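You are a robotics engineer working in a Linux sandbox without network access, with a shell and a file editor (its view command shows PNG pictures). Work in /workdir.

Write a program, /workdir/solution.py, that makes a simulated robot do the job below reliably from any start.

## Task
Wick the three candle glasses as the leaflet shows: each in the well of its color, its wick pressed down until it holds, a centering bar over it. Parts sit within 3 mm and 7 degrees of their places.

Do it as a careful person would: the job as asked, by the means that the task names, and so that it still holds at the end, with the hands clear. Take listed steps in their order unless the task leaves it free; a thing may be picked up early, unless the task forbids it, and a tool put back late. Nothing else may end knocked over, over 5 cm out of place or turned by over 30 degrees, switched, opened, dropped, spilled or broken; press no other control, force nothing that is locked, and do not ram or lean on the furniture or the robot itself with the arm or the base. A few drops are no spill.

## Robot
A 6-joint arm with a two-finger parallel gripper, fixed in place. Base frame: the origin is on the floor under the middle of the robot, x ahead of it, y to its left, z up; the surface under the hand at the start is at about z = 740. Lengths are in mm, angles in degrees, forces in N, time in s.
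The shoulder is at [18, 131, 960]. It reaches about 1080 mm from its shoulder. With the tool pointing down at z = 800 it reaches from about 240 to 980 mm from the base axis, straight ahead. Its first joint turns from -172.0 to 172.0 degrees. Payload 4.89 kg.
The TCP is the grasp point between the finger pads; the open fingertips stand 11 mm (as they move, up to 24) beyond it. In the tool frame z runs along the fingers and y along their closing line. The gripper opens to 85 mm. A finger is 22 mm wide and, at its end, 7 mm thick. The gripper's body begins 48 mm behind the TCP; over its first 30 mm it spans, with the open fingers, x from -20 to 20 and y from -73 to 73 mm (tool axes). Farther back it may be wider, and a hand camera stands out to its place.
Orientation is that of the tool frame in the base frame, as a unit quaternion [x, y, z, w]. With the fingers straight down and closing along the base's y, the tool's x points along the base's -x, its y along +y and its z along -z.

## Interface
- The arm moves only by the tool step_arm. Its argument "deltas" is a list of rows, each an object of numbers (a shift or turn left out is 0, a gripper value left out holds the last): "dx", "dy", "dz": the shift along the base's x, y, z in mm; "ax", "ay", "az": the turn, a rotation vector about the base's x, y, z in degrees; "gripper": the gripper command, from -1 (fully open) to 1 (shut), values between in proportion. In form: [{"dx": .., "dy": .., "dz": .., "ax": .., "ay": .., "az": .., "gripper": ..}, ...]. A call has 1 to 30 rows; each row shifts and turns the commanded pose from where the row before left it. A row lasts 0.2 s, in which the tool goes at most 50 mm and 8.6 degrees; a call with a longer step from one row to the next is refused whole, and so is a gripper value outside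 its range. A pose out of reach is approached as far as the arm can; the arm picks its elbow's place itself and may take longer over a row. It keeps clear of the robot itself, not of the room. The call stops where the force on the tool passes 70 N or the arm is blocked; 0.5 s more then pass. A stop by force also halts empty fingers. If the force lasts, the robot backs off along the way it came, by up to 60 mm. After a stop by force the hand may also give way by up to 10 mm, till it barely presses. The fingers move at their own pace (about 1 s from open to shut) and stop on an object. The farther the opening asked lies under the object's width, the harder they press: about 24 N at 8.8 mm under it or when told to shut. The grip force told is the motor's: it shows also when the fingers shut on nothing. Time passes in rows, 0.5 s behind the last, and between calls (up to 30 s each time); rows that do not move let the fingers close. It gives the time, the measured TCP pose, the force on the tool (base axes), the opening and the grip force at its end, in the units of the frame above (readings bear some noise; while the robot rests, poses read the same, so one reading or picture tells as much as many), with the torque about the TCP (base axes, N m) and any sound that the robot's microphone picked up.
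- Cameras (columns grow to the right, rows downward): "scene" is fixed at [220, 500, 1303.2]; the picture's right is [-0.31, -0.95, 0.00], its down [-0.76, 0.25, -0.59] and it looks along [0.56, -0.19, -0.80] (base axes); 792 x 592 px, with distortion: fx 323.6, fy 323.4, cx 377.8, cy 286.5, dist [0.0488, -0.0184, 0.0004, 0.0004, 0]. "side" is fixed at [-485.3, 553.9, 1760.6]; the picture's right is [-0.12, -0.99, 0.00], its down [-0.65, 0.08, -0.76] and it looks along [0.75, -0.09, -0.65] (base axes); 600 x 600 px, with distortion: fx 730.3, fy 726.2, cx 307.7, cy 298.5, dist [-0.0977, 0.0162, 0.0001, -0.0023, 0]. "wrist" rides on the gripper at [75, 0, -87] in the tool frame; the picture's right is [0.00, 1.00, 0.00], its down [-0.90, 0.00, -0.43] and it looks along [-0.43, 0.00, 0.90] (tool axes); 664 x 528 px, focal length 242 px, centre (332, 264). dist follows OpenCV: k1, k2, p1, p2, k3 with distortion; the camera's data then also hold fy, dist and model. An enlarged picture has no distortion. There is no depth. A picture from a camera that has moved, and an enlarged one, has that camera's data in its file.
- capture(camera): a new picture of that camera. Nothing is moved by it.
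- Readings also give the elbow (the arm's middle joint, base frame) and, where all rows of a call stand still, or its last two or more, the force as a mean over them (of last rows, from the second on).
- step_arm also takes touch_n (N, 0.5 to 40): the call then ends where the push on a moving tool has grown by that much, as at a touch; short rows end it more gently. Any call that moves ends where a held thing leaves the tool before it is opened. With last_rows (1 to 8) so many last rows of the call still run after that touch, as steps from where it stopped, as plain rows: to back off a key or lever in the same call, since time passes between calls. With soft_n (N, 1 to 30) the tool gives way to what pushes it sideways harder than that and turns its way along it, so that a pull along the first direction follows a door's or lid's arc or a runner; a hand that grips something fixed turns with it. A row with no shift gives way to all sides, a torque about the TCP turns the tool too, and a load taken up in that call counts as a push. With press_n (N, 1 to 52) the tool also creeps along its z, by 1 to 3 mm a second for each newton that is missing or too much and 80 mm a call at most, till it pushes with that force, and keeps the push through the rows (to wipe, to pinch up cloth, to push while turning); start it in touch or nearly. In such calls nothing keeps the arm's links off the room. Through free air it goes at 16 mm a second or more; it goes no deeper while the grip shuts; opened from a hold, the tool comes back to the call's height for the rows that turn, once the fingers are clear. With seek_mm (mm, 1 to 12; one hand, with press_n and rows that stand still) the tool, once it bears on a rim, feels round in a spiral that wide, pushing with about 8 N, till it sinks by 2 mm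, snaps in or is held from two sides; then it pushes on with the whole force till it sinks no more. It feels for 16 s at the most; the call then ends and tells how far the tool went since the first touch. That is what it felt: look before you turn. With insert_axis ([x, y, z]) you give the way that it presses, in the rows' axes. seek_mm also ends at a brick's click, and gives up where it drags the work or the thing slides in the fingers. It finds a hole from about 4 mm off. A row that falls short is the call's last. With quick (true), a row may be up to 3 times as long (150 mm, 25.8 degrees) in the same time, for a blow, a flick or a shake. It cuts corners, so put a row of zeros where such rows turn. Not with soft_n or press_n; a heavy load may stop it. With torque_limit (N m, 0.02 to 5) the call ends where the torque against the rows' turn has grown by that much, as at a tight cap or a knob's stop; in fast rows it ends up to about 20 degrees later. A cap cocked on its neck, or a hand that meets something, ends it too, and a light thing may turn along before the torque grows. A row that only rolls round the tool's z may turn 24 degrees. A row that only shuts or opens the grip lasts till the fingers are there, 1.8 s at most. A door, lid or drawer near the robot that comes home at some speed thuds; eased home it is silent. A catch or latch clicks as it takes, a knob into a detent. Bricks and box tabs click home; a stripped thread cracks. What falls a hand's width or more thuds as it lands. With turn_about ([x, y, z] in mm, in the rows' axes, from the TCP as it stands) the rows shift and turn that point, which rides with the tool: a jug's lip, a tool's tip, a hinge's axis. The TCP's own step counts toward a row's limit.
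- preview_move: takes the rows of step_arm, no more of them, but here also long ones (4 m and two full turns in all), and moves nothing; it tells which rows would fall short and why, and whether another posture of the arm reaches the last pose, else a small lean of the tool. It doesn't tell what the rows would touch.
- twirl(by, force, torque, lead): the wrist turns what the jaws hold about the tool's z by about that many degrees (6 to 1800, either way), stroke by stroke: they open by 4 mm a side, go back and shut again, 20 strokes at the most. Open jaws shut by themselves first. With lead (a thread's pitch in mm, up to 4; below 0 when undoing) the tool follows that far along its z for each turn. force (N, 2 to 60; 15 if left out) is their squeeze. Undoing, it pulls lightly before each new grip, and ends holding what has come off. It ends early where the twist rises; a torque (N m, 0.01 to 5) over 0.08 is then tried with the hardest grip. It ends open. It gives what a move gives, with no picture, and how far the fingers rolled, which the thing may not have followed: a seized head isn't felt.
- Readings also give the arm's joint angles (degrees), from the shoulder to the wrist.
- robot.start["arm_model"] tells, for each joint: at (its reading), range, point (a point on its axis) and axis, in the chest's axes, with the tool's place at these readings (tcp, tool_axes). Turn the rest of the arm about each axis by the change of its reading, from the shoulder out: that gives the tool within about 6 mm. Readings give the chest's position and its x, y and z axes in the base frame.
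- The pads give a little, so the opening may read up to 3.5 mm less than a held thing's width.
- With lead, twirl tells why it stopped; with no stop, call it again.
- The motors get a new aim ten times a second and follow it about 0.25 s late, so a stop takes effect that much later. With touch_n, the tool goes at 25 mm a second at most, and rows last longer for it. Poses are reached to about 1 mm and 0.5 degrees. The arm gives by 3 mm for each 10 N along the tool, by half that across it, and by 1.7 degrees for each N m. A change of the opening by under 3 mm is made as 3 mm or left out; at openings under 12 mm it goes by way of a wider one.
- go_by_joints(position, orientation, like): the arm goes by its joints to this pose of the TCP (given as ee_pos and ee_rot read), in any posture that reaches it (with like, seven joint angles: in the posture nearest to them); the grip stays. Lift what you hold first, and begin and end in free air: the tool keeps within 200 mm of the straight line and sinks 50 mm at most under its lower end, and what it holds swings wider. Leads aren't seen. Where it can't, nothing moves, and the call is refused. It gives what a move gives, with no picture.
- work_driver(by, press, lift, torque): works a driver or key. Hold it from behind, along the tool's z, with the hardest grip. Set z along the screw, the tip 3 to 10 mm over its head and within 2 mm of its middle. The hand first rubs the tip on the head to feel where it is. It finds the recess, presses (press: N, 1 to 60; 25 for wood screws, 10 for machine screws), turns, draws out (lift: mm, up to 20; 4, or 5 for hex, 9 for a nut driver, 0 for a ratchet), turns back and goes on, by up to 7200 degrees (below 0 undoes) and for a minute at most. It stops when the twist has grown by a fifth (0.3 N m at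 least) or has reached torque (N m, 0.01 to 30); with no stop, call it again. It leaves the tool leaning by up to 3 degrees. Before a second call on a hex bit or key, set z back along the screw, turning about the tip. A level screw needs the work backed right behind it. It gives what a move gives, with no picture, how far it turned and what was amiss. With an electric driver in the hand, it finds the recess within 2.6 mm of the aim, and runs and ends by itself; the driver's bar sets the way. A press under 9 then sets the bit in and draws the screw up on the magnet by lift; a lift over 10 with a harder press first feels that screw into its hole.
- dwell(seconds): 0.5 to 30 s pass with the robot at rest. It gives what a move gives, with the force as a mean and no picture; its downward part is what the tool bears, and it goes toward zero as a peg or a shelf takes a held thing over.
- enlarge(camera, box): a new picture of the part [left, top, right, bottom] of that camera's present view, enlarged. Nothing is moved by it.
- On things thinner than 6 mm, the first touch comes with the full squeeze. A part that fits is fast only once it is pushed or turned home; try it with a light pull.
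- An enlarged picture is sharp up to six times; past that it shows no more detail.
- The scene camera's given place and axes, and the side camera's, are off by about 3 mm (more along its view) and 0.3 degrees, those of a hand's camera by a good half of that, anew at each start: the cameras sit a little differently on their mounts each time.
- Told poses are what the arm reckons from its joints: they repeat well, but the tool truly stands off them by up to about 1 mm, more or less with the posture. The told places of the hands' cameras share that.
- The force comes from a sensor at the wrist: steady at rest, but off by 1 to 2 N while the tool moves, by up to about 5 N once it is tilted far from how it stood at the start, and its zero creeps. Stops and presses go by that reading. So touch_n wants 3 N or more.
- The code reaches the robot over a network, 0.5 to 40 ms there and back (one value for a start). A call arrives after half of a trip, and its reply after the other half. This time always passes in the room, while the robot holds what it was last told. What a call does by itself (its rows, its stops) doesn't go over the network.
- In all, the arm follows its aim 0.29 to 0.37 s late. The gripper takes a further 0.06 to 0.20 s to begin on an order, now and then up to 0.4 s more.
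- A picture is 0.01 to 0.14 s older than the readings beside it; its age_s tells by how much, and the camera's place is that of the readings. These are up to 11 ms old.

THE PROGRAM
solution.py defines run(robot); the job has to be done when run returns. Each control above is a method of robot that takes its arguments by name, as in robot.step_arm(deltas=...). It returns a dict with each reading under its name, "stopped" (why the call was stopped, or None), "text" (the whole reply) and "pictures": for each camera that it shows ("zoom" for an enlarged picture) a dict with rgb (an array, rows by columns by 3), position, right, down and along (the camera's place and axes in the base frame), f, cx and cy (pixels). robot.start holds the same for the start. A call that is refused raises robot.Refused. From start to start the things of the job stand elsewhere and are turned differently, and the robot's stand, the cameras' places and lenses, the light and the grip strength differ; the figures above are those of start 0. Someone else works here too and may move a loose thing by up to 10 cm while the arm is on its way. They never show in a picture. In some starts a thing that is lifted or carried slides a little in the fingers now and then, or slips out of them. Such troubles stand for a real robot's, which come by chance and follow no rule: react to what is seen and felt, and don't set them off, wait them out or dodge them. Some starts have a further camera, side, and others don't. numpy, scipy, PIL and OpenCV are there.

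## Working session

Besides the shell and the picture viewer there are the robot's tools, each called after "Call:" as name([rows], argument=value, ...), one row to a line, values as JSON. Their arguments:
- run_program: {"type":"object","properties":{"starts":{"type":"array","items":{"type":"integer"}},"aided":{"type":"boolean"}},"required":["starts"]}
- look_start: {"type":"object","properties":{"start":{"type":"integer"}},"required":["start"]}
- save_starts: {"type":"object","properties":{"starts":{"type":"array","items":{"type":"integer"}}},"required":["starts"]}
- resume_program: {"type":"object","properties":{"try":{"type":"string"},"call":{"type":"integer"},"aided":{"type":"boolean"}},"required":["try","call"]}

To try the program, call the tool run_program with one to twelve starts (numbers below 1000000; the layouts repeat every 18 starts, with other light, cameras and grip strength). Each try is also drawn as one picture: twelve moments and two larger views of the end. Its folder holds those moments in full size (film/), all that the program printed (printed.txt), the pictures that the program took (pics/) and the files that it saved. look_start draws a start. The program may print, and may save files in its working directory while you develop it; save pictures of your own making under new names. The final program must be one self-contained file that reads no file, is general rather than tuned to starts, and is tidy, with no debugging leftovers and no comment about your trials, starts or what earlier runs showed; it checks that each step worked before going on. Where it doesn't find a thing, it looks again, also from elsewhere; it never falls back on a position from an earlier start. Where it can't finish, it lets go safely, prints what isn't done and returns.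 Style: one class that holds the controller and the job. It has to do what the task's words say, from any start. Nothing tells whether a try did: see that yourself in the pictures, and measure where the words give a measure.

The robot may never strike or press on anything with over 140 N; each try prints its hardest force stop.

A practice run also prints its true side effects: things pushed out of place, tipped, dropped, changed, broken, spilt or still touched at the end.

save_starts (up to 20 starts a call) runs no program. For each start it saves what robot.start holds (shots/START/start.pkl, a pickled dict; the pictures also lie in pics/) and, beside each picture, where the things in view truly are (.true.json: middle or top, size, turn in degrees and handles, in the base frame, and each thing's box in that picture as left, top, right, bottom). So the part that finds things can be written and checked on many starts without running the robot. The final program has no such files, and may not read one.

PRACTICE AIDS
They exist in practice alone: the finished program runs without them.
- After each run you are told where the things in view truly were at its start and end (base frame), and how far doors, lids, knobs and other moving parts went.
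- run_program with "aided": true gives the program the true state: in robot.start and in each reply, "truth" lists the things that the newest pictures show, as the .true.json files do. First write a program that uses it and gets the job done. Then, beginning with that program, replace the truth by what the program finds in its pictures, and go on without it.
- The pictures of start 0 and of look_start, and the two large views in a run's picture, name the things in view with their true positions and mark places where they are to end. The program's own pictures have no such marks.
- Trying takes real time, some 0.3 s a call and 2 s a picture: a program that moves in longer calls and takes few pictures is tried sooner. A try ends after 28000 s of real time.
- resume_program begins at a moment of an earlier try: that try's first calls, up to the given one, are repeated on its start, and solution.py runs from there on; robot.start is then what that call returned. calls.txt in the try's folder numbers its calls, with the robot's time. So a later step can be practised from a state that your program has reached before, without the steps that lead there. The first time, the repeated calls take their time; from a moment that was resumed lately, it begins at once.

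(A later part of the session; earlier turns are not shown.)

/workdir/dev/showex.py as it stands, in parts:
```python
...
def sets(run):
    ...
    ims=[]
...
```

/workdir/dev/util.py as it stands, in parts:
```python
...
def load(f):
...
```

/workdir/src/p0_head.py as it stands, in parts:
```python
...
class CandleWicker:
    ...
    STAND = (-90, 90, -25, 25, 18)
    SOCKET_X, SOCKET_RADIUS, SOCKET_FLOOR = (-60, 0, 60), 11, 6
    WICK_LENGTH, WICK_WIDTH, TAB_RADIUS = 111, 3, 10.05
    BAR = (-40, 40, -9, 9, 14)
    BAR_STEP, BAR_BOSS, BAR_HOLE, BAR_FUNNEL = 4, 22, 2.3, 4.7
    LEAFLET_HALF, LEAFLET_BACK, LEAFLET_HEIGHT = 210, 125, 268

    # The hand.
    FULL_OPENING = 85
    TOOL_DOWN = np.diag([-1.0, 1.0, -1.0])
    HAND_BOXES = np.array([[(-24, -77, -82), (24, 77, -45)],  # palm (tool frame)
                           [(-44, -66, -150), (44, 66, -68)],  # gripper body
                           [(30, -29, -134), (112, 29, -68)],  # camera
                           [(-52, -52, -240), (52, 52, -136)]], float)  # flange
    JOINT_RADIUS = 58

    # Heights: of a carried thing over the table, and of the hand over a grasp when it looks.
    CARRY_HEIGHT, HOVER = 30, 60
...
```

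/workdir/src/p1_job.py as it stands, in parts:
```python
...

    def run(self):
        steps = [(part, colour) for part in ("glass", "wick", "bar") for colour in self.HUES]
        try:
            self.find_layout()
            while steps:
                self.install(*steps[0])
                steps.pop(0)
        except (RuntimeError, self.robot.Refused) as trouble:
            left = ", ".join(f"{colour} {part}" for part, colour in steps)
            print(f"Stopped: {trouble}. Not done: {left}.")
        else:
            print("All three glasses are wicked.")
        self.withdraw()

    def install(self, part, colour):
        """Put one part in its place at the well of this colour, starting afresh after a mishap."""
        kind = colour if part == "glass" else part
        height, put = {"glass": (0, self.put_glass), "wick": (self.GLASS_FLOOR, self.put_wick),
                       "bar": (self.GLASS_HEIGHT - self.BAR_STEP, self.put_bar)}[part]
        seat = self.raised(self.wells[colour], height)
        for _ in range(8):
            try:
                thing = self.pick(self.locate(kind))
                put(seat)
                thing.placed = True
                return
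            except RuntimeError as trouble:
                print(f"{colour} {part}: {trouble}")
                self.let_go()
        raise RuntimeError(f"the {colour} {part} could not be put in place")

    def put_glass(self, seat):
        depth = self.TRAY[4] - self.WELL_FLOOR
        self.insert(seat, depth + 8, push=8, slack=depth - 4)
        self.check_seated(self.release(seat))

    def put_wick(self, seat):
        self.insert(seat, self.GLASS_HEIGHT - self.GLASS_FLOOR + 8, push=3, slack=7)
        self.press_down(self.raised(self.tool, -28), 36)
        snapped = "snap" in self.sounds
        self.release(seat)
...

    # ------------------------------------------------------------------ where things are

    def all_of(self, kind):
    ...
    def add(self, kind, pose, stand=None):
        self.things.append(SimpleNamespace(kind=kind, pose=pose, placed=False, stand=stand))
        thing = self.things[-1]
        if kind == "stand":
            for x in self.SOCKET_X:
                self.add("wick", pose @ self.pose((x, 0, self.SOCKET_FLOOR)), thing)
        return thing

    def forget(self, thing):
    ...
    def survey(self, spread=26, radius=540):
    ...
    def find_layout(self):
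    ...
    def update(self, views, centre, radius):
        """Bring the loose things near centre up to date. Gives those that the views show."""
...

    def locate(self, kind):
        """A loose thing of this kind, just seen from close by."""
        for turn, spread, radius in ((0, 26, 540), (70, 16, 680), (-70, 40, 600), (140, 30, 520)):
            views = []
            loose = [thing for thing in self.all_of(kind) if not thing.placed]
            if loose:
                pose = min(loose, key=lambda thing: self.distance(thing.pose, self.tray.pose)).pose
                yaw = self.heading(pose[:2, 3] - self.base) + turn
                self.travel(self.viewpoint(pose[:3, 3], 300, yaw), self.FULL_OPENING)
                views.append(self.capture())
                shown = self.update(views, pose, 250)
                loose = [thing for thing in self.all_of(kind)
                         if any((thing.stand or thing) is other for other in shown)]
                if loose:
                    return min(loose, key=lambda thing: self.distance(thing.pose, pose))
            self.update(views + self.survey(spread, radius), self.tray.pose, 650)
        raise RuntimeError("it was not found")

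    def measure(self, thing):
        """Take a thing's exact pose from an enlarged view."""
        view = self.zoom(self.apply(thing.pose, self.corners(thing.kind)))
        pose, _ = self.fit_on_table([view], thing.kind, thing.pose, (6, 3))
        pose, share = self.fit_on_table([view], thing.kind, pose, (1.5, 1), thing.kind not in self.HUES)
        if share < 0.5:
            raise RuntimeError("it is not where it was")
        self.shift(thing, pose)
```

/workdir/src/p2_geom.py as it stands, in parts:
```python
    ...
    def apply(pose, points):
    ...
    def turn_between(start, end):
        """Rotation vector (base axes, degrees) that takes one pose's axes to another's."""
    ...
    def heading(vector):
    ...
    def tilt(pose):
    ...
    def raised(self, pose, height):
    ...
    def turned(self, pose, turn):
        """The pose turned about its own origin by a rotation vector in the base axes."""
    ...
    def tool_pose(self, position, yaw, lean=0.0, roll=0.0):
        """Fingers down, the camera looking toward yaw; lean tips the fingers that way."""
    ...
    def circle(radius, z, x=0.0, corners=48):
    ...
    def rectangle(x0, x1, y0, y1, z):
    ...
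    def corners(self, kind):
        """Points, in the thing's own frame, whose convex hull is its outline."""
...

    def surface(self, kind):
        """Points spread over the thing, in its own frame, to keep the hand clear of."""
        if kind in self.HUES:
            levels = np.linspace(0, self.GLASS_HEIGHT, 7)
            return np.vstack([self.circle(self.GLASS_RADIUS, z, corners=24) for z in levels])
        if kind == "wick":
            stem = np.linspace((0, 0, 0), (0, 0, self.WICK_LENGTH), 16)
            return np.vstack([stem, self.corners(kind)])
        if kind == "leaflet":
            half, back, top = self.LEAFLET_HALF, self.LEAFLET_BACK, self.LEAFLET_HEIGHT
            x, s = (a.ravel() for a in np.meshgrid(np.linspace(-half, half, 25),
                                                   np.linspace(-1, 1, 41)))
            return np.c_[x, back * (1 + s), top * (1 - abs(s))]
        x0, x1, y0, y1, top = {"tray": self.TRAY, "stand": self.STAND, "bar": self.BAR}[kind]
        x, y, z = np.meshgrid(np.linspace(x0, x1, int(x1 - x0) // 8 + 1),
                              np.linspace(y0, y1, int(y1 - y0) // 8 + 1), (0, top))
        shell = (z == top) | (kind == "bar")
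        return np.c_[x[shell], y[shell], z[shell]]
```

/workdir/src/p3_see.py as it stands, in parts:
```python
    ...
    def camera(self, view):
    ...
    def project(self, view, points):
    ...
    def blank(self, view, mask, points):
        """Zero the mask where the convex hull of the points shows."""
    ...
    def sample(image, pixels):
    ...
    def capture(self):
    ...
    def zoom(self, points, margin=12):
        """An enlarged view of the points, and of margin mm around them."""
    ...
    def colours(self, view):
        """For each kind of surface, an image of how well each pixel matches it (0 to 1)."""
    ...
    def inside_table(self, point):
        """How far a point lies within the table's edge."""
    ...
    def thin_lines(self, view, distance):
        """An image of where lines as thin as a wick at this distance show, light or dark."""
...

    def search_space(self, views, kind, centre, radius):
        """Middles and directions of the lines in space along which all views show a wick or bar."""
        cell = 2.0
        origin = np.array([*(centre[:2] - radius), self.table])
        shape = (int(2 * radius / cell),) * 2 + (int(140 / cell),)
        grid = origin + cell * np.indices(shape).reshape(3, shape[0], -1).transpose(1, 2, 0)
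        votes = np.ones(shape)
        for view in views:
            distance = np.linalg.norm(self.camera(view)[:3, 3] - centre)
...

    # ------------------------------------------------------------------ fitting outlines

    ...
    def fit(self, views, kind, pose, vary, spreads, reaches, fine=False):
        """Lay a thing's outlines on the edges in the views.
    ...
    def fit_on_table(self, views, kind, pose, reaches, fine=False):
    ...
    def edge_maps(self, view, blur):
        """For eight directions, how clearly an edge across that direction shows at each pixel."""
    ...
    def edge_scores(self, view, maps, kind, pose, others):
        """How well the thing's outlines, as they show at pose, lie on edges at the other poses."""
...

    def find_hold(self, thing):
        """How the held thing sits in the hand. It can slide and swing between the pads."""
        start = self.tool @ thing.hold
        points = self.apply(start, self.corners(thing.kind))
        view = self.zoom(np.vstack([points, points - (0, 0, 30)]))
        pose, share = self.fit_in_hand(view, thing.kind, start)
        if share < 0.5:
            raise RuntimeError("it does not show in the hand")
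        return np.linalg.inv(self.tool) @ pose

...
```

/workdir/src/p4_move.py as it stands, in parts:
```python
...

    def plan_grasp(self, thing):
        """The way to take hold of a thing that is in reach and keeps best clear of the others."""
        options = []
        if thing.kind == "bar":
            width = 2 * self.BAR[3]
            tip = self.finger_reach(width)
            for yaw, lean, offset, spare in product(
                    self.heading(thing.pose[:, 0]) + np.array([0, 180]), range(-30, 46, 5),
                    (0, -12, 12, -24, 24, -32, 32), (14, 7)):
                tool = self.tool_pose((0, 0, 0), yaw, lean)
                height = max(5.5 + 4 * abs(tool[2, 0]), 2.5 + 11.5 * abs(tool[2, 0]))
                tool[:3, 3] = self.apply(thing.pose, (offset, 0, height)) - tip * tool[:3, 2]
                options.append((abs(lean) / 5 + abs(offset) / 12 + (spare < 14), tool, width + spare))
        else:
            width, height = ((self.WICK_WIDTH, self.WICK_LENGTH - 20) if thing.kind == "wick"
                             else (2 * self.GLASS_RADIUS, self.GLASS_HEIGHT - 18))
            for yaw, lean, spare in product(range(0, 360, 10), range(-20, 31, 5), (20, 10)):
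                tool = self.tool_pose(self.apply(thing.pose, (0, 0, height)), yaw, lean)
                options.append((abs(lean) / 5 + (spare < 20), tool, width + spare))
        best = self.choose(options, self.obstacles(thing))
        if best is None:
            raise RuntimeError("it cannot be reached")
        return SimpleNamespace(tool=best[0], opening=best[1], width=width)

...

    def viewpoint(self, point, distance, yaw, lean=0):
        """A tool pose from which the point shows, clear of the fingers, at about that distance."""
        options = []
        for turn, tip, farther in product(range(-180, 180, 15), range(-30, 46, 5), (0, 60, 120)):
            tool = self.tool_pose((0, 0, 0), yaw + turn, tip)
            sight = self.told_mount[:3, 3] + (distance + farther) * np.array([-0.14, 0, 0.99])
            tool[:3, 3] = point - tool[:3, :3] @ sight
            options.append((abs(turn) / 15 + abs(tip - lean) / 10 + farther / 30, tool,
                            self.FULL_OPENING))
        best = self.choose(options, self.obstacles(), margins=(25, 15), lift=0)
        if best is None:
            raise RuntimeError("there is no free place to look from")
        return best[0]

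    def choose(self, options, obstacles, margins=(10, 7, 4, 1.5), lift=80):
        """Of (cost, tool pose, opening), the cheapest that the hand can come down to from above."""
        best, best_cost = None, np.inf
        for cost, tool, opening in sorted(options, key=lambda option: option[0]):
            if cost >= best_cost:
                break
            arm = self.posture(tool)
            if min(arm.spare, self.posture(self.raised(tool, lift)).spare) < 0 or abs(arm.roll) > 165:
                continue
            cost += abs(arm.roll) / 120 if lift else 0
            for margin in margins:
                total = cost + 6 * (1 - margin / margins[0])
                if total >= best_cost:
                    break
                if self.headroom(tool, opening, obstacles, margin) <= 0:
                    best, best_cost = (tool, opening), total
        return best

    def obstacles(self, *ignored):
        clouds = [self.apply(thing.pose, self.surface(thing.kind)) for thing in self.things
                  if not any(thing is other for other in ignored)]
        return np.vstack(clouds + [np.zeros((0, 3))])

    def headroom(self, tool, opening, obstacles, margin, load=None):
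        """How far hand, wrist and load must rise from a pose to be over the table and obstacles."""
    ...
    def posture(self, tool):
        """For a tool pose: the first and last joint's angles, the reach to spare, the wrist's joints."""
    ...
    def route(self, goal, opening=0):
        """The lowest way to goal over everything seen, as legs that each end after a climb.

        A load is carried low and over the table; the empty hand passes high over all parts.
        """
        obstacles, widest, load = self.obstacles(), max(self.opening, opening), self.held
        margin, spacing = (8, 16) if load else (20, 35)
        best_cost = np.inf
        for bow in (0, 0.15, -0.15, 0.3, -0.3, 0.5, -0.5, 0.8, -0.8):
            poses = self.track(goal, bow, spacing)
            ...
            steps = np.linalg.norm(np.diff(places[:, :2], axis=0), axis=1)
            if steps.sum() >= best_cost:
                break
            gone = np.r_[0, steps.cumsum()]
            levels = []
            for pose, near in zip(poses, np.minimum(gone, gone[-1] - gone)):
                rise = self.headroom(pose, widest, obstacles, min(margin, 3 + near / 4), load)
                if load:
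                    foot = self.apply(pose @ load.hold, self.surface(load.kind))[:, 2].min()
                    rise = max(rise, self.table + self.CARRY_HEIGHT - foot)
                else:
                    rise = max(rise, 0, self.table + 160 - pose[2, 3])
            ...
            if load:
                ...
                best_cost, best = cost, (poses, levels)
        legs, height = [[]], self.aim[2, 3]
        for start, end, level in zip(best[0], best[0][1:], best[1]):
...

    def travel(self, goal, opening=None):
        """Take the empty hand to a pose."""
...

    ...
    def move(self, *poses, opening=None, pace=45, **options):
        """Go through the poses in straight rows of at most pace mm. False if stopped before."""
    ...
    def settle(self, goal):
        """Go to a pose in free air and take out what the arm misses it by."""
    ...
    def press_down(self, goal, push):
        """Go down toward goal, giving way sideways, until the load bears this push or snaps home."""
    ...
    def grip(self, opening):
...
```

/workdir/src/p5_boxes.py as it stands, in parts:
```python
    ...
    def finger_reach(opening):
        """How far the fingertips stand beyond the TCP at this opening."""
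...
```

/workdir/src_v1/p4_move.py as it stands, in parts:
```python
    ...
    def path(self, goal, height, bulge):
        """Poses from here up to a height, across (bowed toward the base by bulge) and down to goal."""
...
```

```bash
cd /workdir && cp -r src src_v2 && python3 - <<'E'
def between(s,a,b,new):
    i=s.index(a); k=s.index(b,i) if b else len(s); return s[:i]+new+s[k:]
# ---------------------------------------------------------------- job
s=open('src/p1_job.py').read()
s=between(s,"    def run(self):","    # ------------------------------------------------------------------ where things are",'''    def run(self):
        steps = [(part, colour) for part in ("glass", "wick", "bar") for colour in self.HUES]
        try:
            self.find_layout()
            for _ in range(3):
                while steps:
                    self.install(*steps[0])
                    steps.pop(0)
                steps = self.review()
                if not steps:
                    break
        except (RuntimeError, self.robot.Refused) as trouble:
            print(f"Stopped: {trouble}.")
        left = ", ".join(f"{colour} {part}" for part, colour in steps)
        print(f"Not done: {left}." if steps else "All three glasses are wicked.")
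        self.rise_to(260)

    def install(self, part, colour):
        """Put one part in its place at the well of this colour, starting afresh after a mishap."""
        height, put = {"glass": (0, self.put_glass), "wick": (self.GLASS_FLOOR, self.put_wick),
                       "bar": (self.GLASS_HEIGHT - self.BAR_STEP, self.put_bar)}[part]
        seat = self.raised(self.wells[colour], height)
        for _ in range(10):
            try:
                thing = self.locate(colour if part == "glass" else part)
                self.pick(thing)
                put(seat)
                self.release(seat)
                if part != "wick" and not self.shows_in_place(thing):
                    raise RuntimeError("it does not show in its place")
                thing.placed, thing.astray = colour, False
                return
            except (RuntimeError, self.robot.Refused) as trouble:
                print(f"{colour} {part}: {trouble}")
                self.let_go()
        raise RuntimeError(f"the {colour} {part} could not be put in place")

    def put_glass(self, seat):
        depth = self.TRAY[4] - self.WELL_FLOOR
        self.insert(seat, depth + 8, lambda goal: self.lower(goal, push=8) < depth - 4)

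    def put_wick(self, seat):
        def press_home(goal):
            if self.lower(goal, push=3) < 10:
                room = self.apply(self.held.hold, (0, 0, self.WICK_LENGTH))[2] - self.PALM
                self.press_down(self.raised(self.tool, -room - 12), 40)
            return "snap" in self.sounds

        self.insert(seat, self.GLASS_HEIGHT - self.GLASS_FLOOR + 8, press_home)

    def put_bar(self, seat):
        wick_top = self.GLASS_FLOOR + self.WICK_LENGTH
        hover = wick_top - self.GLASS_HEIGHT + self.BAR_STEP + 8
        self.insert(seat, hover, lambda goal: self.lower(goal, push=5) < 2.5)

    def insert(self, seat, hover, goes_home):
        """Bring the held part hover mm over its seat and down; try beside that if it is not home."""
        for offset in ((0, 0), (0, 0), (2, 0), (-2, 0), (0, 2), (0, -2)):
            goal = self.carry(seat @ self.pose((*offset, 0)), hover)
            if goes_home(goal):
                return
            self.move(self.raised(self.aim, goal[2, 3] + hover - self.aim[2, 3]))
            self.check_hold()
        raise RuntimeError("it does not go home")

    def shows_in_place(self, thing):
        """Whether a glass or bar is seen where it was put. If it is seen beside that, note it."""
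        def vary(start, values):
            return start @ self.pose(values[:3], (0, 0, values[3]))

        view = self.zoom(self.apply(thing.pose, self.corners(thing.kind)))
        play = 1 if thing.kind == "bar" else 0.3
        pose, share = self.fit([view], thing.kind, thing.pose, vary, (play, play, 3, 3), (2, 1.5, 1),
                               thing.kind == "bar")
        off = pose[:3, 3] - thing.pose[:3, 3]
        return share > 0.4 and np.linalg.norm(off[:2]) < 3 and off[2] < 3

    def review(self):
        """The steps to do again because a bar no longer shows on its glass."""
        steps = []
        for bar in self.all_of("bar"):
            self.travel(self.viewpoint(bar.pose[:3, 3], 230, self.heading(bar.pose[:, 1]), 15))
            if not self.shows_in_place(bar):
                steps.append(("bar", bar.placed))
                bar.placed, bar.astray = None, True
        return steps

    # ------------------------------------------------------------------ handling

    def pick(self, thing):
        grasp = self.plan_grasp(thing)
        self.travel(self.raised(grasp.tool, self.HOVER), grasp.opening)
        before = thing.pose
        self.measure(thing.stand or thing)
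        if self.distance(before, thing.pose) > 4:
            raise RuntimeError("it has moved")
        tool = thing.pose @ np.linalg.inv(before) @ grasp.tool
        self.settle(self.raised(tool, self.HOVER - 5))
        thing.astray = True
        if self.move(tool, touch_n=5):
            self.settle(tool)
        elif self.distance(self.tool, tool) > 4:
            raise RuntimeError("the fingers met something")
        self.grip(0)
        if abs(self.opening - grasp.width) > min(4.5, grasp.width / 2):
            raise RuntimeError("the fingers did not close on it")
        thing.hold = np.linalg.inv(self.tool) @ thing.pose
        thing.hold[1, 3] -= self.apply(thing.hold, self.middle(thing.kind))[1]
        thing.stand, thing.width = None, self.opening
        self.forget(thing)
        self.held = thing
        self.move(self.raised(self.aim, self.CARRY_HEIGHT))
        if self.tilt(thing.pose) > 20 or thing.width > 60:
            raise RuntimeError("it has to be set down straight and taken anew")
        self.check_hold()

    def check_hold(self, look=True):
        """Make sure that the thing is still held, and see how. Gives how far its foot has slid."""
        thing = self.held
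        if self.opening < thing.width - min(5, thing.width / 2):
            thing.pose = self.pose((*(self.tool @ thing.hold)[:2, 3], self.table))
            self.things.append(thing)
            self.held = None
            raise RuntimeError("it slipped out of the fingers")
        before = thing.hold
        if look:
            thing.hold = self.find_hold(thing)
        return self.distance(before, thing.hold)

    def carry(self, seat, hover, parking=False):
        """Bring the held thing to hover mm over a seat. Gives the tool's pose that would seat it."""
        for _ in range(10):
            goal = self.plan_placing(seat, parking)
            for leg in self.route(self.raised(goal, hover)):
                arrived = self.move(*leg, touch_n=4)
                if self.check_hold(not parking) > 3 or not arrived:
                    break
            else:
                goal = self.plan_placing(seat, parking, like=goal)
                self.settle(self.raised(goal, hover - 2))
                return goal
        raise RuntimeError("it could not be carried to its place")

    def lower(self, goal, push):
        """Lower the held thing until it bears this push. Gives how far over goal that is."""
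        self.sounds.clear()
        self.idle_force = self.force
        self.press_down(self.raised(goal, -6), push)
        return self.tool[2, 3] - goal[2, 3]

    def release(self, pose):
        """Open the fingers round the held thing, which then rests at pose, and rise clear of it."""
        thing, self.held = self.held, None
        self.move(self.raised(self.aim, max(self.tool[2, 3] - self.aim[2, 3], 0)))
        self.grip(self.opening + 11)
        thing.pose = pose
        self.things.append(thing)
        self.move(self.raised(self.aim, 80))

    def let_go(self):
        """Set whatever is held on a free spot, as upright as it can be; raise the open hand."""
        for seat in self.parking_seats() if self.held else ():
            try:
                self.lower(self.carry(seat, 25, parking=True), push=3)
                break
            except RuntimeError:
                if not self.held:
                    break
        if self.held:
            self.lower(self.raised(self.tool, self.table - self.lowest(self.tool, self.held)), push=3)
            self.release(self.tool @ self.held.hold)
        elif self.tool[2, 3] < self.table + 170:
            self.grip(self.opening + 11)
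        self.rise_to(170)

    def rise_to(self, height):
        self.move(self.raised(self.aim, max(self.table + height - self.aim[2, 3], 0)))

''')
s=s.replace('''        self.things.append(SimpleNamespace(kind=kind, pose=pose, placed=False, stand=stand))
        thing = self.things[-1]
''','''        """Note a thing. It is placed at a colour's well; astray, it may lie any way round."""
        thing = SimpleNamespace(kind=kind, pose=pose, stand=stand, placed=None, astray=False)
        self.things.append(thing)
''')
s=between(s,"    def locate(self, kind):",None,'''    def locate(self, kind):
        """A loose part of this kind, just seen from close by. One that is astray comes first."""
        for turn, spread, radius in ((0, 26, 540), (70, 16, 680), (-70, 40, 600), (140, 30, 520)):
            views = []
            loose = [thing for thing in self.all_of(kind) if not thing.placed]
            if loose:
                first = min(loose, key=lambda t: (not t.astray, self.distance(t.pose, self.tray.pose)))
                pose = first.pose
                yaw = self.heading(pose[:2, 3] - self.base) + turn
                self.travel(self.viewpoint(pose[:3, 3], 300, yaw), self.FULL_OPENING)
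                views.append(self.capture())
                shown = self.update(views, pose, 250)
                if first.astray and self.recover(first, yaw - turn / 2):
                    return first
                loose = [thing for thing in self.all_of(kind) if not thing.astray
                         and any((thing.stand or thing) is other for other in shown)]
                if loose:
                    return min(loose, key=lambda thing: self.distance(thing.pose, pose))
            self.update(views + self.survey(spread, radius), self.tray.pose, 650)
        raise RuntimeError("it was not found")

    def recover(self, thing, yaw):
        """Look for a part from three sides, widely and then closely. True if it was found."""
        pose = thing.pose
        for radius, distance, least in ((170, 320, 0.4), (70, 250, 0.45)):
            centre = self.apply(pose, self.middle(thing.kind))
            space = np.vstack([self.circle(radius, z, corners=8) + (*centre[:2], 0) for z in
                               (self.table, self.apply(pose, self.corners(thing.kind))[:, 2].max())])
            views = []
            for turn in (-100, 0, 100):
                self.travel(self.viewpoint(centre, distance, yaw + turn, 20), self.FULL_OPENING)
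                views.append(self.zoom(space, 0))
            pose, share = self.find_in_space(views, thing, pose, radius)
            if share < least:
                return False
        thing.pose, thing.stand = pose, None
        return True

    def measure(self, thing):
        """Take a thing's exact pose from an enlarged view."""
        view = self.zoom(self.apply(thing.pose, self.corners(thing.kind)))
        pose = thing.pose
        if not thing.astray:
            pose, _ = self.fit_on_table([view], thing.kind, pose, (6, 3))
        pose, share = self.fit_on_table([view], thing.kind, pose, (2, 1.5, 1), thing.kind not in self.HUES)
        if share < 0.45:
            raise RuntimeError("it is not where it was")
        self.shift(thing, pose)
''')
open('src/p1_job.py','w').write(s)

s=open('src/p0_head.py').read()
s=s.replace("    FULL_OPENING = 85\n","    FULL_OPENING, PALM = 85, -48\n")
open('src/p0_head.py','w').write(s)

s=open('src/p2_geom.py').read()
s=s.replace('''    def surface(self, kind):''','''    def lowest(self, tool, load):
        """The height of a held thing's lowest point at this pose of the tool."""
        return self.apply(tool @ load.hold, self.surface(load.kind))[:, 2].min()

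    def surface(self, kind):''')
open('src/p2_geom.py','w').write(s)

# ---------------------------------------------------------------- seeing
s=open('src/p3_see.py').read()
s=between(s,"    def search_space(self","    # ------------------------------------------------------------------ fitting outlines",'''    def votes(self, views, thing, origin, cell, shape):
        """For each cell of a grid in space, how well all views show a wick or bar there."""
        grid = origin + cell * np.indices(shape).reshape(3, shape[0], -1).transpose(1, 2, 0)
        votes = np.ones(shape)
        for view in views:
            distance = np.linalg.norm(self.camera(view)[:3, 3] - grid.mean((0, 1)))
            image = self.colours(view)["bar"] if thing.kind == "bar" else self.thin_lines(view, distance)
            image = image * view.free
            for leaflet in self.all_of("leaflet"):
                self.blank(view, image, self.apply(leaflet.pose, self.corners("leaflet")))
            votes *= 0.15 + self.sample(image, self.project(view, grid)).reshape(shape)
        glasses = [other for other in self.things if other.kind in self.HUES]
        cells = ((self.obstacles(thing, *glasses) - origin) / cell).round().astype(int)
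        taken = np.zeros(shape, bool)
        taken[tuple(cells[((cells >= 0) & (cells < shape)).all(1)].T)] = True
        return votes * ~ndimage.maximum_filter(taken, 5)

    def search_space(self, views, thing, centre, radius):
        """Poses of the lines in space (x along them) that look most like a wick or a bar."""
        cell = 2.0
        origin = np.array([*(centre[:2] - radius), self.table])
        shape = (int(2 * radius / cell),) * 2 + (int(140 / cell),)
        length, blur = (2 * self.BAR[1], 2.5) if thing.kind == "bar" else (self.WICK_LENGTH - 6, 0.6)
        count = int(length / cell)
        votes = ndimage.gaussian_filter(self.votes(views, thing, origin, cell, shape), blur)
        pairs = np.random.default_rng(0).choice(np.argsort(votes, axis=None)[-3000:], (2, 30000))
        first, second = np.stack(np.unravel_index(pairs, shape), axis=-1)
        apart = np.linalg.norm(second - first, axis=1)
        good = (apart > 8) & (apart < count)
        ways = (second - first)[good] / apart[good, None]
        lines = first[good, None] + np.arange(-count, count + 1)[:, None] * ways[:, None]
        along = ndimage.map_coordinates(votes, lines.transpose(2, 0, 1), order=1)
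        scores = ndimage.uniform_filter1d(along, count, mode="constant")
        middles = origin + cell * lines[np.arange(len(lines)), scores.argmax(1)]
        scores, found = scores.max(1), []
        while len(found) < (2 if thing.kind == "bar" else 6) and scores.max(initial=0) > 0.1:
            middle, way = middles[scores.argmax()], ways[scores.argmax()]
            level = np.cross(way, (1e-3, 1e-4, 1))
            level /= np.linalg.norm(level)
            found.append(self.pose(middle, np.c_[way, level, np.cross(way, level)]))
            scores[np.linalg.norm(middles - middle, axis=1) < 30] = 0
        return found

    def find_in_space(self, views, thing, last, radius):
        """The pose of a part near its last one, and the share of its outline that lies on edges."""
        middle = self.pose(self.middle(thing.kind))
        if thing.kind == "bar":
            turns = [self.pose(turn=(spin, 0, 0)) for spin in range(0, 360, 45)]
            spreads, reaches = (3, 3, 3, 10, 4, 4), (6, 4, 2.5, 1.5, 1, 0.8)
        elif thing.kind == "wick":
            turns = [self.pose(turn=(0, turn, 0)) @ self.pose((0, 0, -3)) for turn in (90, -90)]
            spreads, reaches = (1, 1, 2, 1.5, 1.5, 0.1), (1.5, 1, 0.8)
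        else:
            turns, spreads, reaches = [], (10, 10, 8, 5, 5, 0.1), (12, 8, 5, 3, 2, 1)

        def vary(start, values):
            return start @ middle @ self.pose(values[:3], values[3:]) @ np.linalg.inv(middle)

        def score(fit):
            pose, share = fit
            return share / 4 + np.mean([self.edge_scores(view, edges, thing.kind, pose, pose[None])
                                        for view, edges in zip(views, maps)])

        lines = self.search_space(views, thing, (last @ middle)[:3, 3], radius) if turns else []
        guesses = [last] + [line @ turn @ np.linalg.inv(middle) for line in lines for turn in turns]
        maps = [self.edge_maps(view, 1.0) for view in views]
        fits = [self.fit(views, thing.kind, guess, vary, spreads, reaches, bool(turns))
                for guess in guesses]
        self.ranks = sorted(map(score, fits))[::-1]
        return max(fits, key=score)

''')
s=between(s,"    def find_hold(self",None,'''    def tip_scores(self, view, poses):
        """How clearly a held wick's tip shows at the poses: dark against the slit between the pads."""
        light = np.log(cv2.GaussianBlur(view.rgb.mean(2), (0, 0), 1.5))
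        heights = self.WICK_LENGTH + np.array([[-2], [2]])
        pixels = self.project(view, poses[:, None, :3, 3] + heights * poses[:, None, :3, 2])
        column, row = np.clip(pixels, 0, np.array(light.shape[::-1]) - 1).astype(int).T
        return np.clip(light[row[1], column[1]] - light[row[0], column[0]], 0, 0.5) / 3

    def find_hold(self, thing):
        """How the held thing sits in the hand. It can slide and swing between the pads."""
        start = self.tool @ thing.hold
        points = self.apply(start, self.corners(thing.kind))
        view = self.zoom(np.vstack([points, points - (0, 0, 30)]))
        pose, share = self.fit_in_hand(view, thing.kind, start)
        if share < 0.45:
            raise RuntimeError("it does not show in the hand")
        return np.linalg.inv(self.tool) @ pose

    def fit_in_hand(self, view, kind, start):
        """The held thing's pose, searched round start, and the share of its outline on edges."""
        if kind == "wick":
            spreads, (sink, drift) = (0.4, 0.5, 0.3, 0.1), np.mgrid[-30:46:1.25, -2:3:2]
        else:
            spreads, (sink, drift) = (2, 0.5, 2, 2), np.mgrid[-4:36:1.25, -6:7]
        side = self.tool[:3, 1]
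        ahead = np.cross(side, (0, 0, 1))
        pads = self.pose(self.apply(self.tool, (0, 0, 10)))

        def slide(pose, values):
            shift = self.pose(values[0] * ahead + values[1] * side + (0, 0, values[2]))
            return shift @ self.turned(pads, values[3] * side) @ np.linalg.inv(pads) @ pose

        def scores(maps, pose, others):
            swings = np.linalg.norm(others[:, :3, 2] - start[:3, 2], axis=1)
            extra = self.tip_scores(view, others) - 0.15 * swings if kind == "wick" else 0
            return self.edge_scores(view, maps, kind, pose, others) + extra

        swung = np.array([slide(start, (0, 0, 0, angle)) for angle in range(-24, 25)])
        trials = np.repeat(swung[:, None], sink.size, 1)
        trials[..., :3, 3] += np.outer(drift, ahead) - np.outer(sink, (0, 0, 1))
        trials = trials.reshape(-1, 4, 4)
        coarse = scores(self.edge_maps(view, 2.5), start, trials)
        guesses = [start]
        for _ in range(8):
            guesses.append(trials[coarse.argmax()])
            coarse[np.linalg.norm((trials - guesses[-1]) * (30, 30, 30, 1), axis=(1, 2)) < 2.5] = -1
        fits = [self.fit([view], kind, guess, slide, spreads, (1.5, 1, 0.7), True) for guess in guesses]
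        maps = self.edge_maps(view, 1.0)
        fine = [scores(maps, pose, pose[None])[0] + share / 4 for pose, share in fits]
        fine[0] += 0.06
        return fits[int(np.argmax(fine))]
''')
open('src/p3_see.py','w').write(s)

# ---------------------------------------------------------------- planning
s=open('src/p4_move.py').read()
s=between(s,"    def plan_grasp(self","    def viewpoint(self",'''    def pinches(self, thing):
        """Ways to pinch a part: cost, point and closing direction in its own frame, and width."""
        if thing.kind == "bar":
            _, end, _, side, top = self.BAR
            ways = [(abs(x) / 12, x, (0, 1, 0), 2 * side) for x in (0, -12, 12, -24, 24, -32, 32)]
            ways += [(12, 0, (1, 0, 0), 2 * end), (12, 0, (0, 0, 1), top)]
            return [(cost, (x, 0, top / 2), sign * np.array(closing), width)
                    for cost, x, closing, width in ways for sign in (1, -1)]
        if thing.kind == "wick":
            width, top = self.WICK_WIDTH, self.WICK_LENGTH
            depths = (45,) if self.tilt(thing.pose) > 60 else (20, 4)
        else:
            width, top, depths = 2 * self.GLASS_RADIUS, self.GLASS_HEIGHT, (18,)
        return [(3 * rank, (0, 0, top - depth), closing, width)
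                for rank, depth in enumerate(depths) for closing in self.circle(1, 0, corners=36)]

    def plan_grasp(self, thing):
        """The grasp that is in reach, keeps clear of the others and lets the part be set upright."""
        floor = self.apply(thing.pose, self.surface(thing.kind))[:, 2].min()
        options = []
        for cost, point, closing, width in self.pinches(thing):
            closing = thing.pose[:3, :3] @ closing
            if abs(closing[2]) > (0.1 if self.tilt(thing.pose) > 60 and width < 5 else 0.5):
                continue
            tip = self.finger_reach(width)
            for lean in range(-60, 41, 5):
                tool = self.tool_pose((0, 0, 0), self.heading(closing) - 90, lean,
                                      np.degrees(np.arcsin(closing[2])))
                tool[:3, 3] = self.apply(thing.pose, point)
                tool[:3, 3] -= (tip - 1.5) * tool[:3, 2] if thing.kind == "bar" else 0
                corner = self.apply(tool, self.rectangle(-11.5, 11.5, 0, 0, tip))[:, 2].min()
                tool[2, 3] += max(floor + 2 - corner, 0)
                up = thing.pose[:3, 2] @ tool[:3, :3]
                later = np.degrees(np.arctan2(-up[0], -up[2]))
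                if width > 60 and abs(later) > 100:  # turned over, a bar goes by way of its side
                    later -= 90 * np.sign(later)
                useless = abs(up[1]) > 0.5 or not -62 < later < 38
                effort = cost + (abs(lean) + abs(later)) / 10 + 10 * abs(closing[2]) + 40 * useless
                for tight, spare in enumerate((14, 7) if thing.kind == "bar" else (20, 10)):
                    options.append((effort + tight, tool, min(width + spare, self.FULL_OPENING), width))
        best = self.choose(options, self.obstacles(thing))
        if best is None:
            raise RuntimeError("it cannot be reached")
        return SimpleNamespace(tool=best[1], opening=best[2], width=best[3])

    def plan_placing(self, seat, parking, like=None):
        """The tool pose that puts the held thing on a seat; with like, the one nearest to that."""
        turns = (0, 180) if self.held.kind == "bar" and not parking else range(0, 360, 5)
        tools = [self.turned(seat, (0, 0, turn)) @ np.linalg.inv(self.held.hold) for turn in turns]
        if like is not None:
            return min(tools, key=lambda tool: np.linalg.norm(self.turn_between(like, tool)))
        beneath = [thing for thing in self.things
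                   if thing.placed and np.linalg.norm(thing.pose[:2, 3] - seat[:2, 3]) < 10]
        opening = min(self.opening + 11, self.FULL_OPENING)
        options = [(np.linalg.norm(self.turn_between(self.tool, tool)) / 200, tool, opening)
                   for tool in tools]
        best = self.choose(options, self.obstacles(*beneath))
        if best is None:
            raise RuntimeError("its place cannot be reached with this hold")
        return best[1]

    def parking_seats(self):
        """Poses on a free spot for the held thing: upright, a bar on its side, or as it hangs."""
        kind, now = self.held.kind, self.tool @ self.held.hold
        others = self.obstacles()[::5, :2]

        def cost(spot):
            crowded = max(170 - np.linalg.norm(others - spot, axis=1).min(), 0)
            awkward = max(abs(np.linalg.norm(spot - self.base) - 560) - 100, 0)
            near_edge = max(130 - self.inside_table(spot), 0)
            return np.linalg.norm(spot - now[:2, 3]) + 6 * (crowded + awkward + near_edge)

        spot = min(np.mgrid[-600:601:30, -600:601:30].reshape(2, -1).T + self.tray.pose[:2, 3], key=cost)
        rests = [self.pose(turn=(turn, 0, 0)) for turn in ((0, 90, -90) if kind == "bar" else (0,))]
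        rests.append(self.pose(turn=now[:3, :3]))
        return [self.pose((*spot, self.table + 3 - self.apply(rest, self.surface(kind))[:, 2].min())) @ rest
                for rest in rests]

''')
s=s.replace('''            raise RuntimeError("there is no free place to look from")
        return best[0]''','''            raise RuntimeError("there is no free place to look from")
        return best[1]''')
s=between(s,"    def choose(self","    def obstacles(self",'''    def choose(self, options, obstacles, margins=(10, 7, 4, 1.5), lift=80):
        """Of (cost, tool pose, opening, ...), the cheapest that the hand can come down to."""
        best, best_cost = None, np.inf
        for option in sorted(options, key=lambda option: option[0]):
            cost, tool, opening = option[:3]
            if cost >= best_cost:
                break
            arm = self.posture(tool)
            spare = min(arm.spare, self.posture(self.raised(tool, lift)).spare)
            if spare < 0 or abs(arm.roll) > 165 or self.tilt(tool) < 115:
                continue
            cost += abs(arm.roll) / 120 if lift else 0
            for margin in margins:
                total = cost + 6 * (1 - margin / margins[0])
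                if total >= best_cost:
                    break
                if self.headroom(tool, opening, obstacles, margin) <= 0:
                    best, best_cost = option, total
        return best

''')
s=s.replace('''                    foot = self.apply(pose @ load.hold, self.surface(load.kind))[:, 2].min()
                    rise = max(rise, self.table + self.CARRY_HEIGHT - foot)
''','''                    rise = max(rise, self.table + self.CARRY_HEIGHT - self.lowest(pose, load))
''')
s=between(s,"        legs, height = [[]], self.aim[2, 3]","    def travel(self",'''        legs, last = [[]], self.aim
        for start, end, level in zip(best[0], best[0][1:], best[1]):
            for pose in (start, end):
                legs[-1].append(self.raised(pose, level - pose[2, 3]))
                if self.distance(last, legs[-1][-1]) > 26:
                    last = legs[-1][-1]
                    legs.append([])
        legs[-1].append(goal)
        return legs

''')
s=s.replace("as legs that each end after a climb.","in short legs.")
open('src/p4_move.py','w').write(s)
E
cat > dev/t_space.py <<'E'
import sys; sys.path.insert(0,'/workdir/dev')
from showex import *
from multiprocessing import Pool
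def one(a):
    run,i=a; S=sets(run)[i]; e,j,v=S[-1]; k=e['kind']
    L=pickle.load(open(f'/workdir/runs/{run}/log.pkl','rb'))
    for kk in ('tray','leaflet'): j.add(kk,[x for x in L if x['kind']==kk][-1]['out'] if kk=='tray' else max([x for x in L if x['kind']==kk],key=lambda x:x['q'])['out'])
    th=j.add(k,e['start']); out=[]
    T=[t for t in e['truth'] if t['name']=={'wick':'candle wick','bar':'centering bar'}[k]]
    for views,rad in (([s[2] for s in S[0::2]],170),([s[2] for s in S[1::2]],70)):
        t0=time.time(); P,q=j.find_in_space(views,th,e['start'],rad)
        c=j.apply(P,j.middle(k)); t=min(T,key=lambda t:np.linalg.norm(c-t['centre']))
        out.append(f"q {q:.2f} err {np.round(c-t['centre'],1)} tilt {j.tilt(P):.0f}/{t['tilt']} {time.time()-t0:.0f}s "+' '.join('%.0f'%(100*f) for f in j.ranks[:3]))
    return f"{run[4:]} {i} {k} "+' | '.join(out)
if __name__=='__main__':
    with Pool(2) as p:
        for r in p.map(one,[(run,i) for run in ('015_start2','015_start9','015_start13','015_start14') for i in range(6) if (i<3)==(sys.argv[1]=='w')]): print(r)
E
python3 dev/t_space.py w; python3 dev/t_space.py b
```

```text
start2 0 wick q 0.56 err [ 0.2 -1.4 -0.8] tilt 29/30 2s 31 26 12 | q 0.73 err [ 0.8 -1.   0.3] tilt 30/30 2s 36 34 14
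start2 1 wick q 0.68 err [ 0.4 -0.7  0.5] tilt 94/94 2s 37 33 25 | q 0.51 err [18.  17.2  2.1] tilt 86/94 1s 29 26 20
start2 2 wick q 0.72 err [ 0.6 -1.1  0.1] tilt 94/94 2s 37 37 29 | q 0.78 err [ 0.1 -0.7 -0. ] tilt 0/0 1s 38 38 33
start9 0 wick q 0.70 err [ 0.7 -0.  -1.1] tilt 30/30 2s 36 28 15 | q 0.81 err [ 0.9  0.2 -0.8] tilt 30/30 2s 41 37 17
start9 1 wick q 0.71 err [ 1.2  0.8 -0.8] tilt 94/94 2s 37 29 21 | q 0.53 err [28.5 27.2  2.1] tilt 95/94 2s 27 24 20
start9 2 wick q 0.69 err [ 1.  -0.8 -1.9] tilt 0/0 2s 38 38 38 | q 0.82 err [ 1.2 -0.8 -1.2] tilt 0/0 2s 43 42 34
start13 0 wick q 0.58 err [-0.8 -0.5  0.1] tilt 29/29 2s 33 25 14 | q 0.48 err [ -4.7  -5.5 -11.6] tilt 30/29 2s 25 25 13
start13 1 wick q 0.62 err [-1.  -0.3 -0.4] tilt 95/94 2s 34 32 19 | q 0.48 err [17.6 18.   1.5] tilt 85/94 2s 26 24 21
start13 2 wick q 0.64 err [-1.2  0.  -0.9] tilt 94/94 2s 36 35 35 | q 0.75 err [-0.8  0.  -2.2] tilt 0/0 1s 38 38 31
start14 0 wick q 0.67 err [-0.9  0.1 -1.7] tilt 0/0 2s 36 35 30 | q 0.78 err [-1.   0.2  0.1] tilt 0/0 2s 41 41 34
start14 1 wick q 0.61 err [-0.2 -1.1  0.3] tilt 77/78 2s 37 27 13 | q 0.29 err [ 33.  -20.4   9.1] tilt 92/78 2s 14 12 12
start14 2 wick q 0.55 err [ 0.1 -0.6  2.3] tilt 74/78 2s 32 26 17 | q 0.83 err [-0.7 -0.6 -1.1] tilt 0/0 2s 49 40 25
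start2 3 bar q 0.80 err [ 1.5 -0.6 -0.1] tilt 2/0 3s 45 33 23 | q 0.21 err [ 75.  165.9   4.9] tilt 18/0 1s 7
start2 4 bar q 0.74 err [ 1.2 -0.5 -0.7] tilt 1/0 3s 46 34 27 | q 0.00 err [113.8  45.4  -1. ] tilt 0/0 1s -0
start2 5 bar q 0.63 err [ 0.4 -0.7  0.1] tilt 89/90 3s 40 27 22 | q 0.13 err [52.3 82.2  1.3] tilt 8/90 1s 4
start9 3 bar q 0.75 err [ 1.7  0.4 -0.8] tilt 1/0 3s 48 36 28 | q 0.20 err [ 9.5 -0.6 19.7] tilt 41/0 2s 11 9 9
start9 4 bar q 0.87 err [ 1.2  1.5 -1.4] tilt 1/0 3s 55 52 33 | q 0.00 err [89.7 70.9 -1.2] tilt 0/0 1s 0
start9 5 bar q 0.93 err [ 1.2 -0.1 -1.2] tilt 0/0 3s 54 44 35 | q 0.34 err [-0.7 -1.4  8.9] tilt 94/90 3s 18 18 16
start13 3 bar q 0.55 err [-0.3 -0.2 -1.1] tilt 5/5 3s 38 28 24 | q 0.36 err [-20.6  12.2   3.7] tilt 100/5 2s 18 15 14
start13 4 bar q 0.58 err [-0.8 -0.2 -1.1] tilt 178/180 3s 41 37 28 | q 0.82 err [-0.7 -0.4 -1.2] tilt 179/180 2s 49 43 28
start13 5 bar q 0.58 err [-0.7 -0.7 -2.2] tilt 5/5 3s 41 37 32 | q 0.81 err [-0.3 -0.3 -1. ] tilt 180/180 3s 44 29 23
start14 3 bar q 0.67 err [ 0.2 -0.6 -1.4] tilt 17/10 3s 44 43 29 | q 0.56 err [ 0.5 -1.5  1. ] tilt 22/10 3s 30 28 24
start14 4 bar q 0.67 err [-0.6 -0.8 -0.2] tilt 178/180 3s 44 39 32 | q 0.44 err [  5.  -17.1  -1.6] tilt 172/180 3s 25 25 20
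start14 5 bar q 0.72 err [-1.   0.1  0.2] tilt 179/180 3s 45 37 33 | q 0.17 err [89.8 97.3 -0. ] tilt 15/180 1s 6
```

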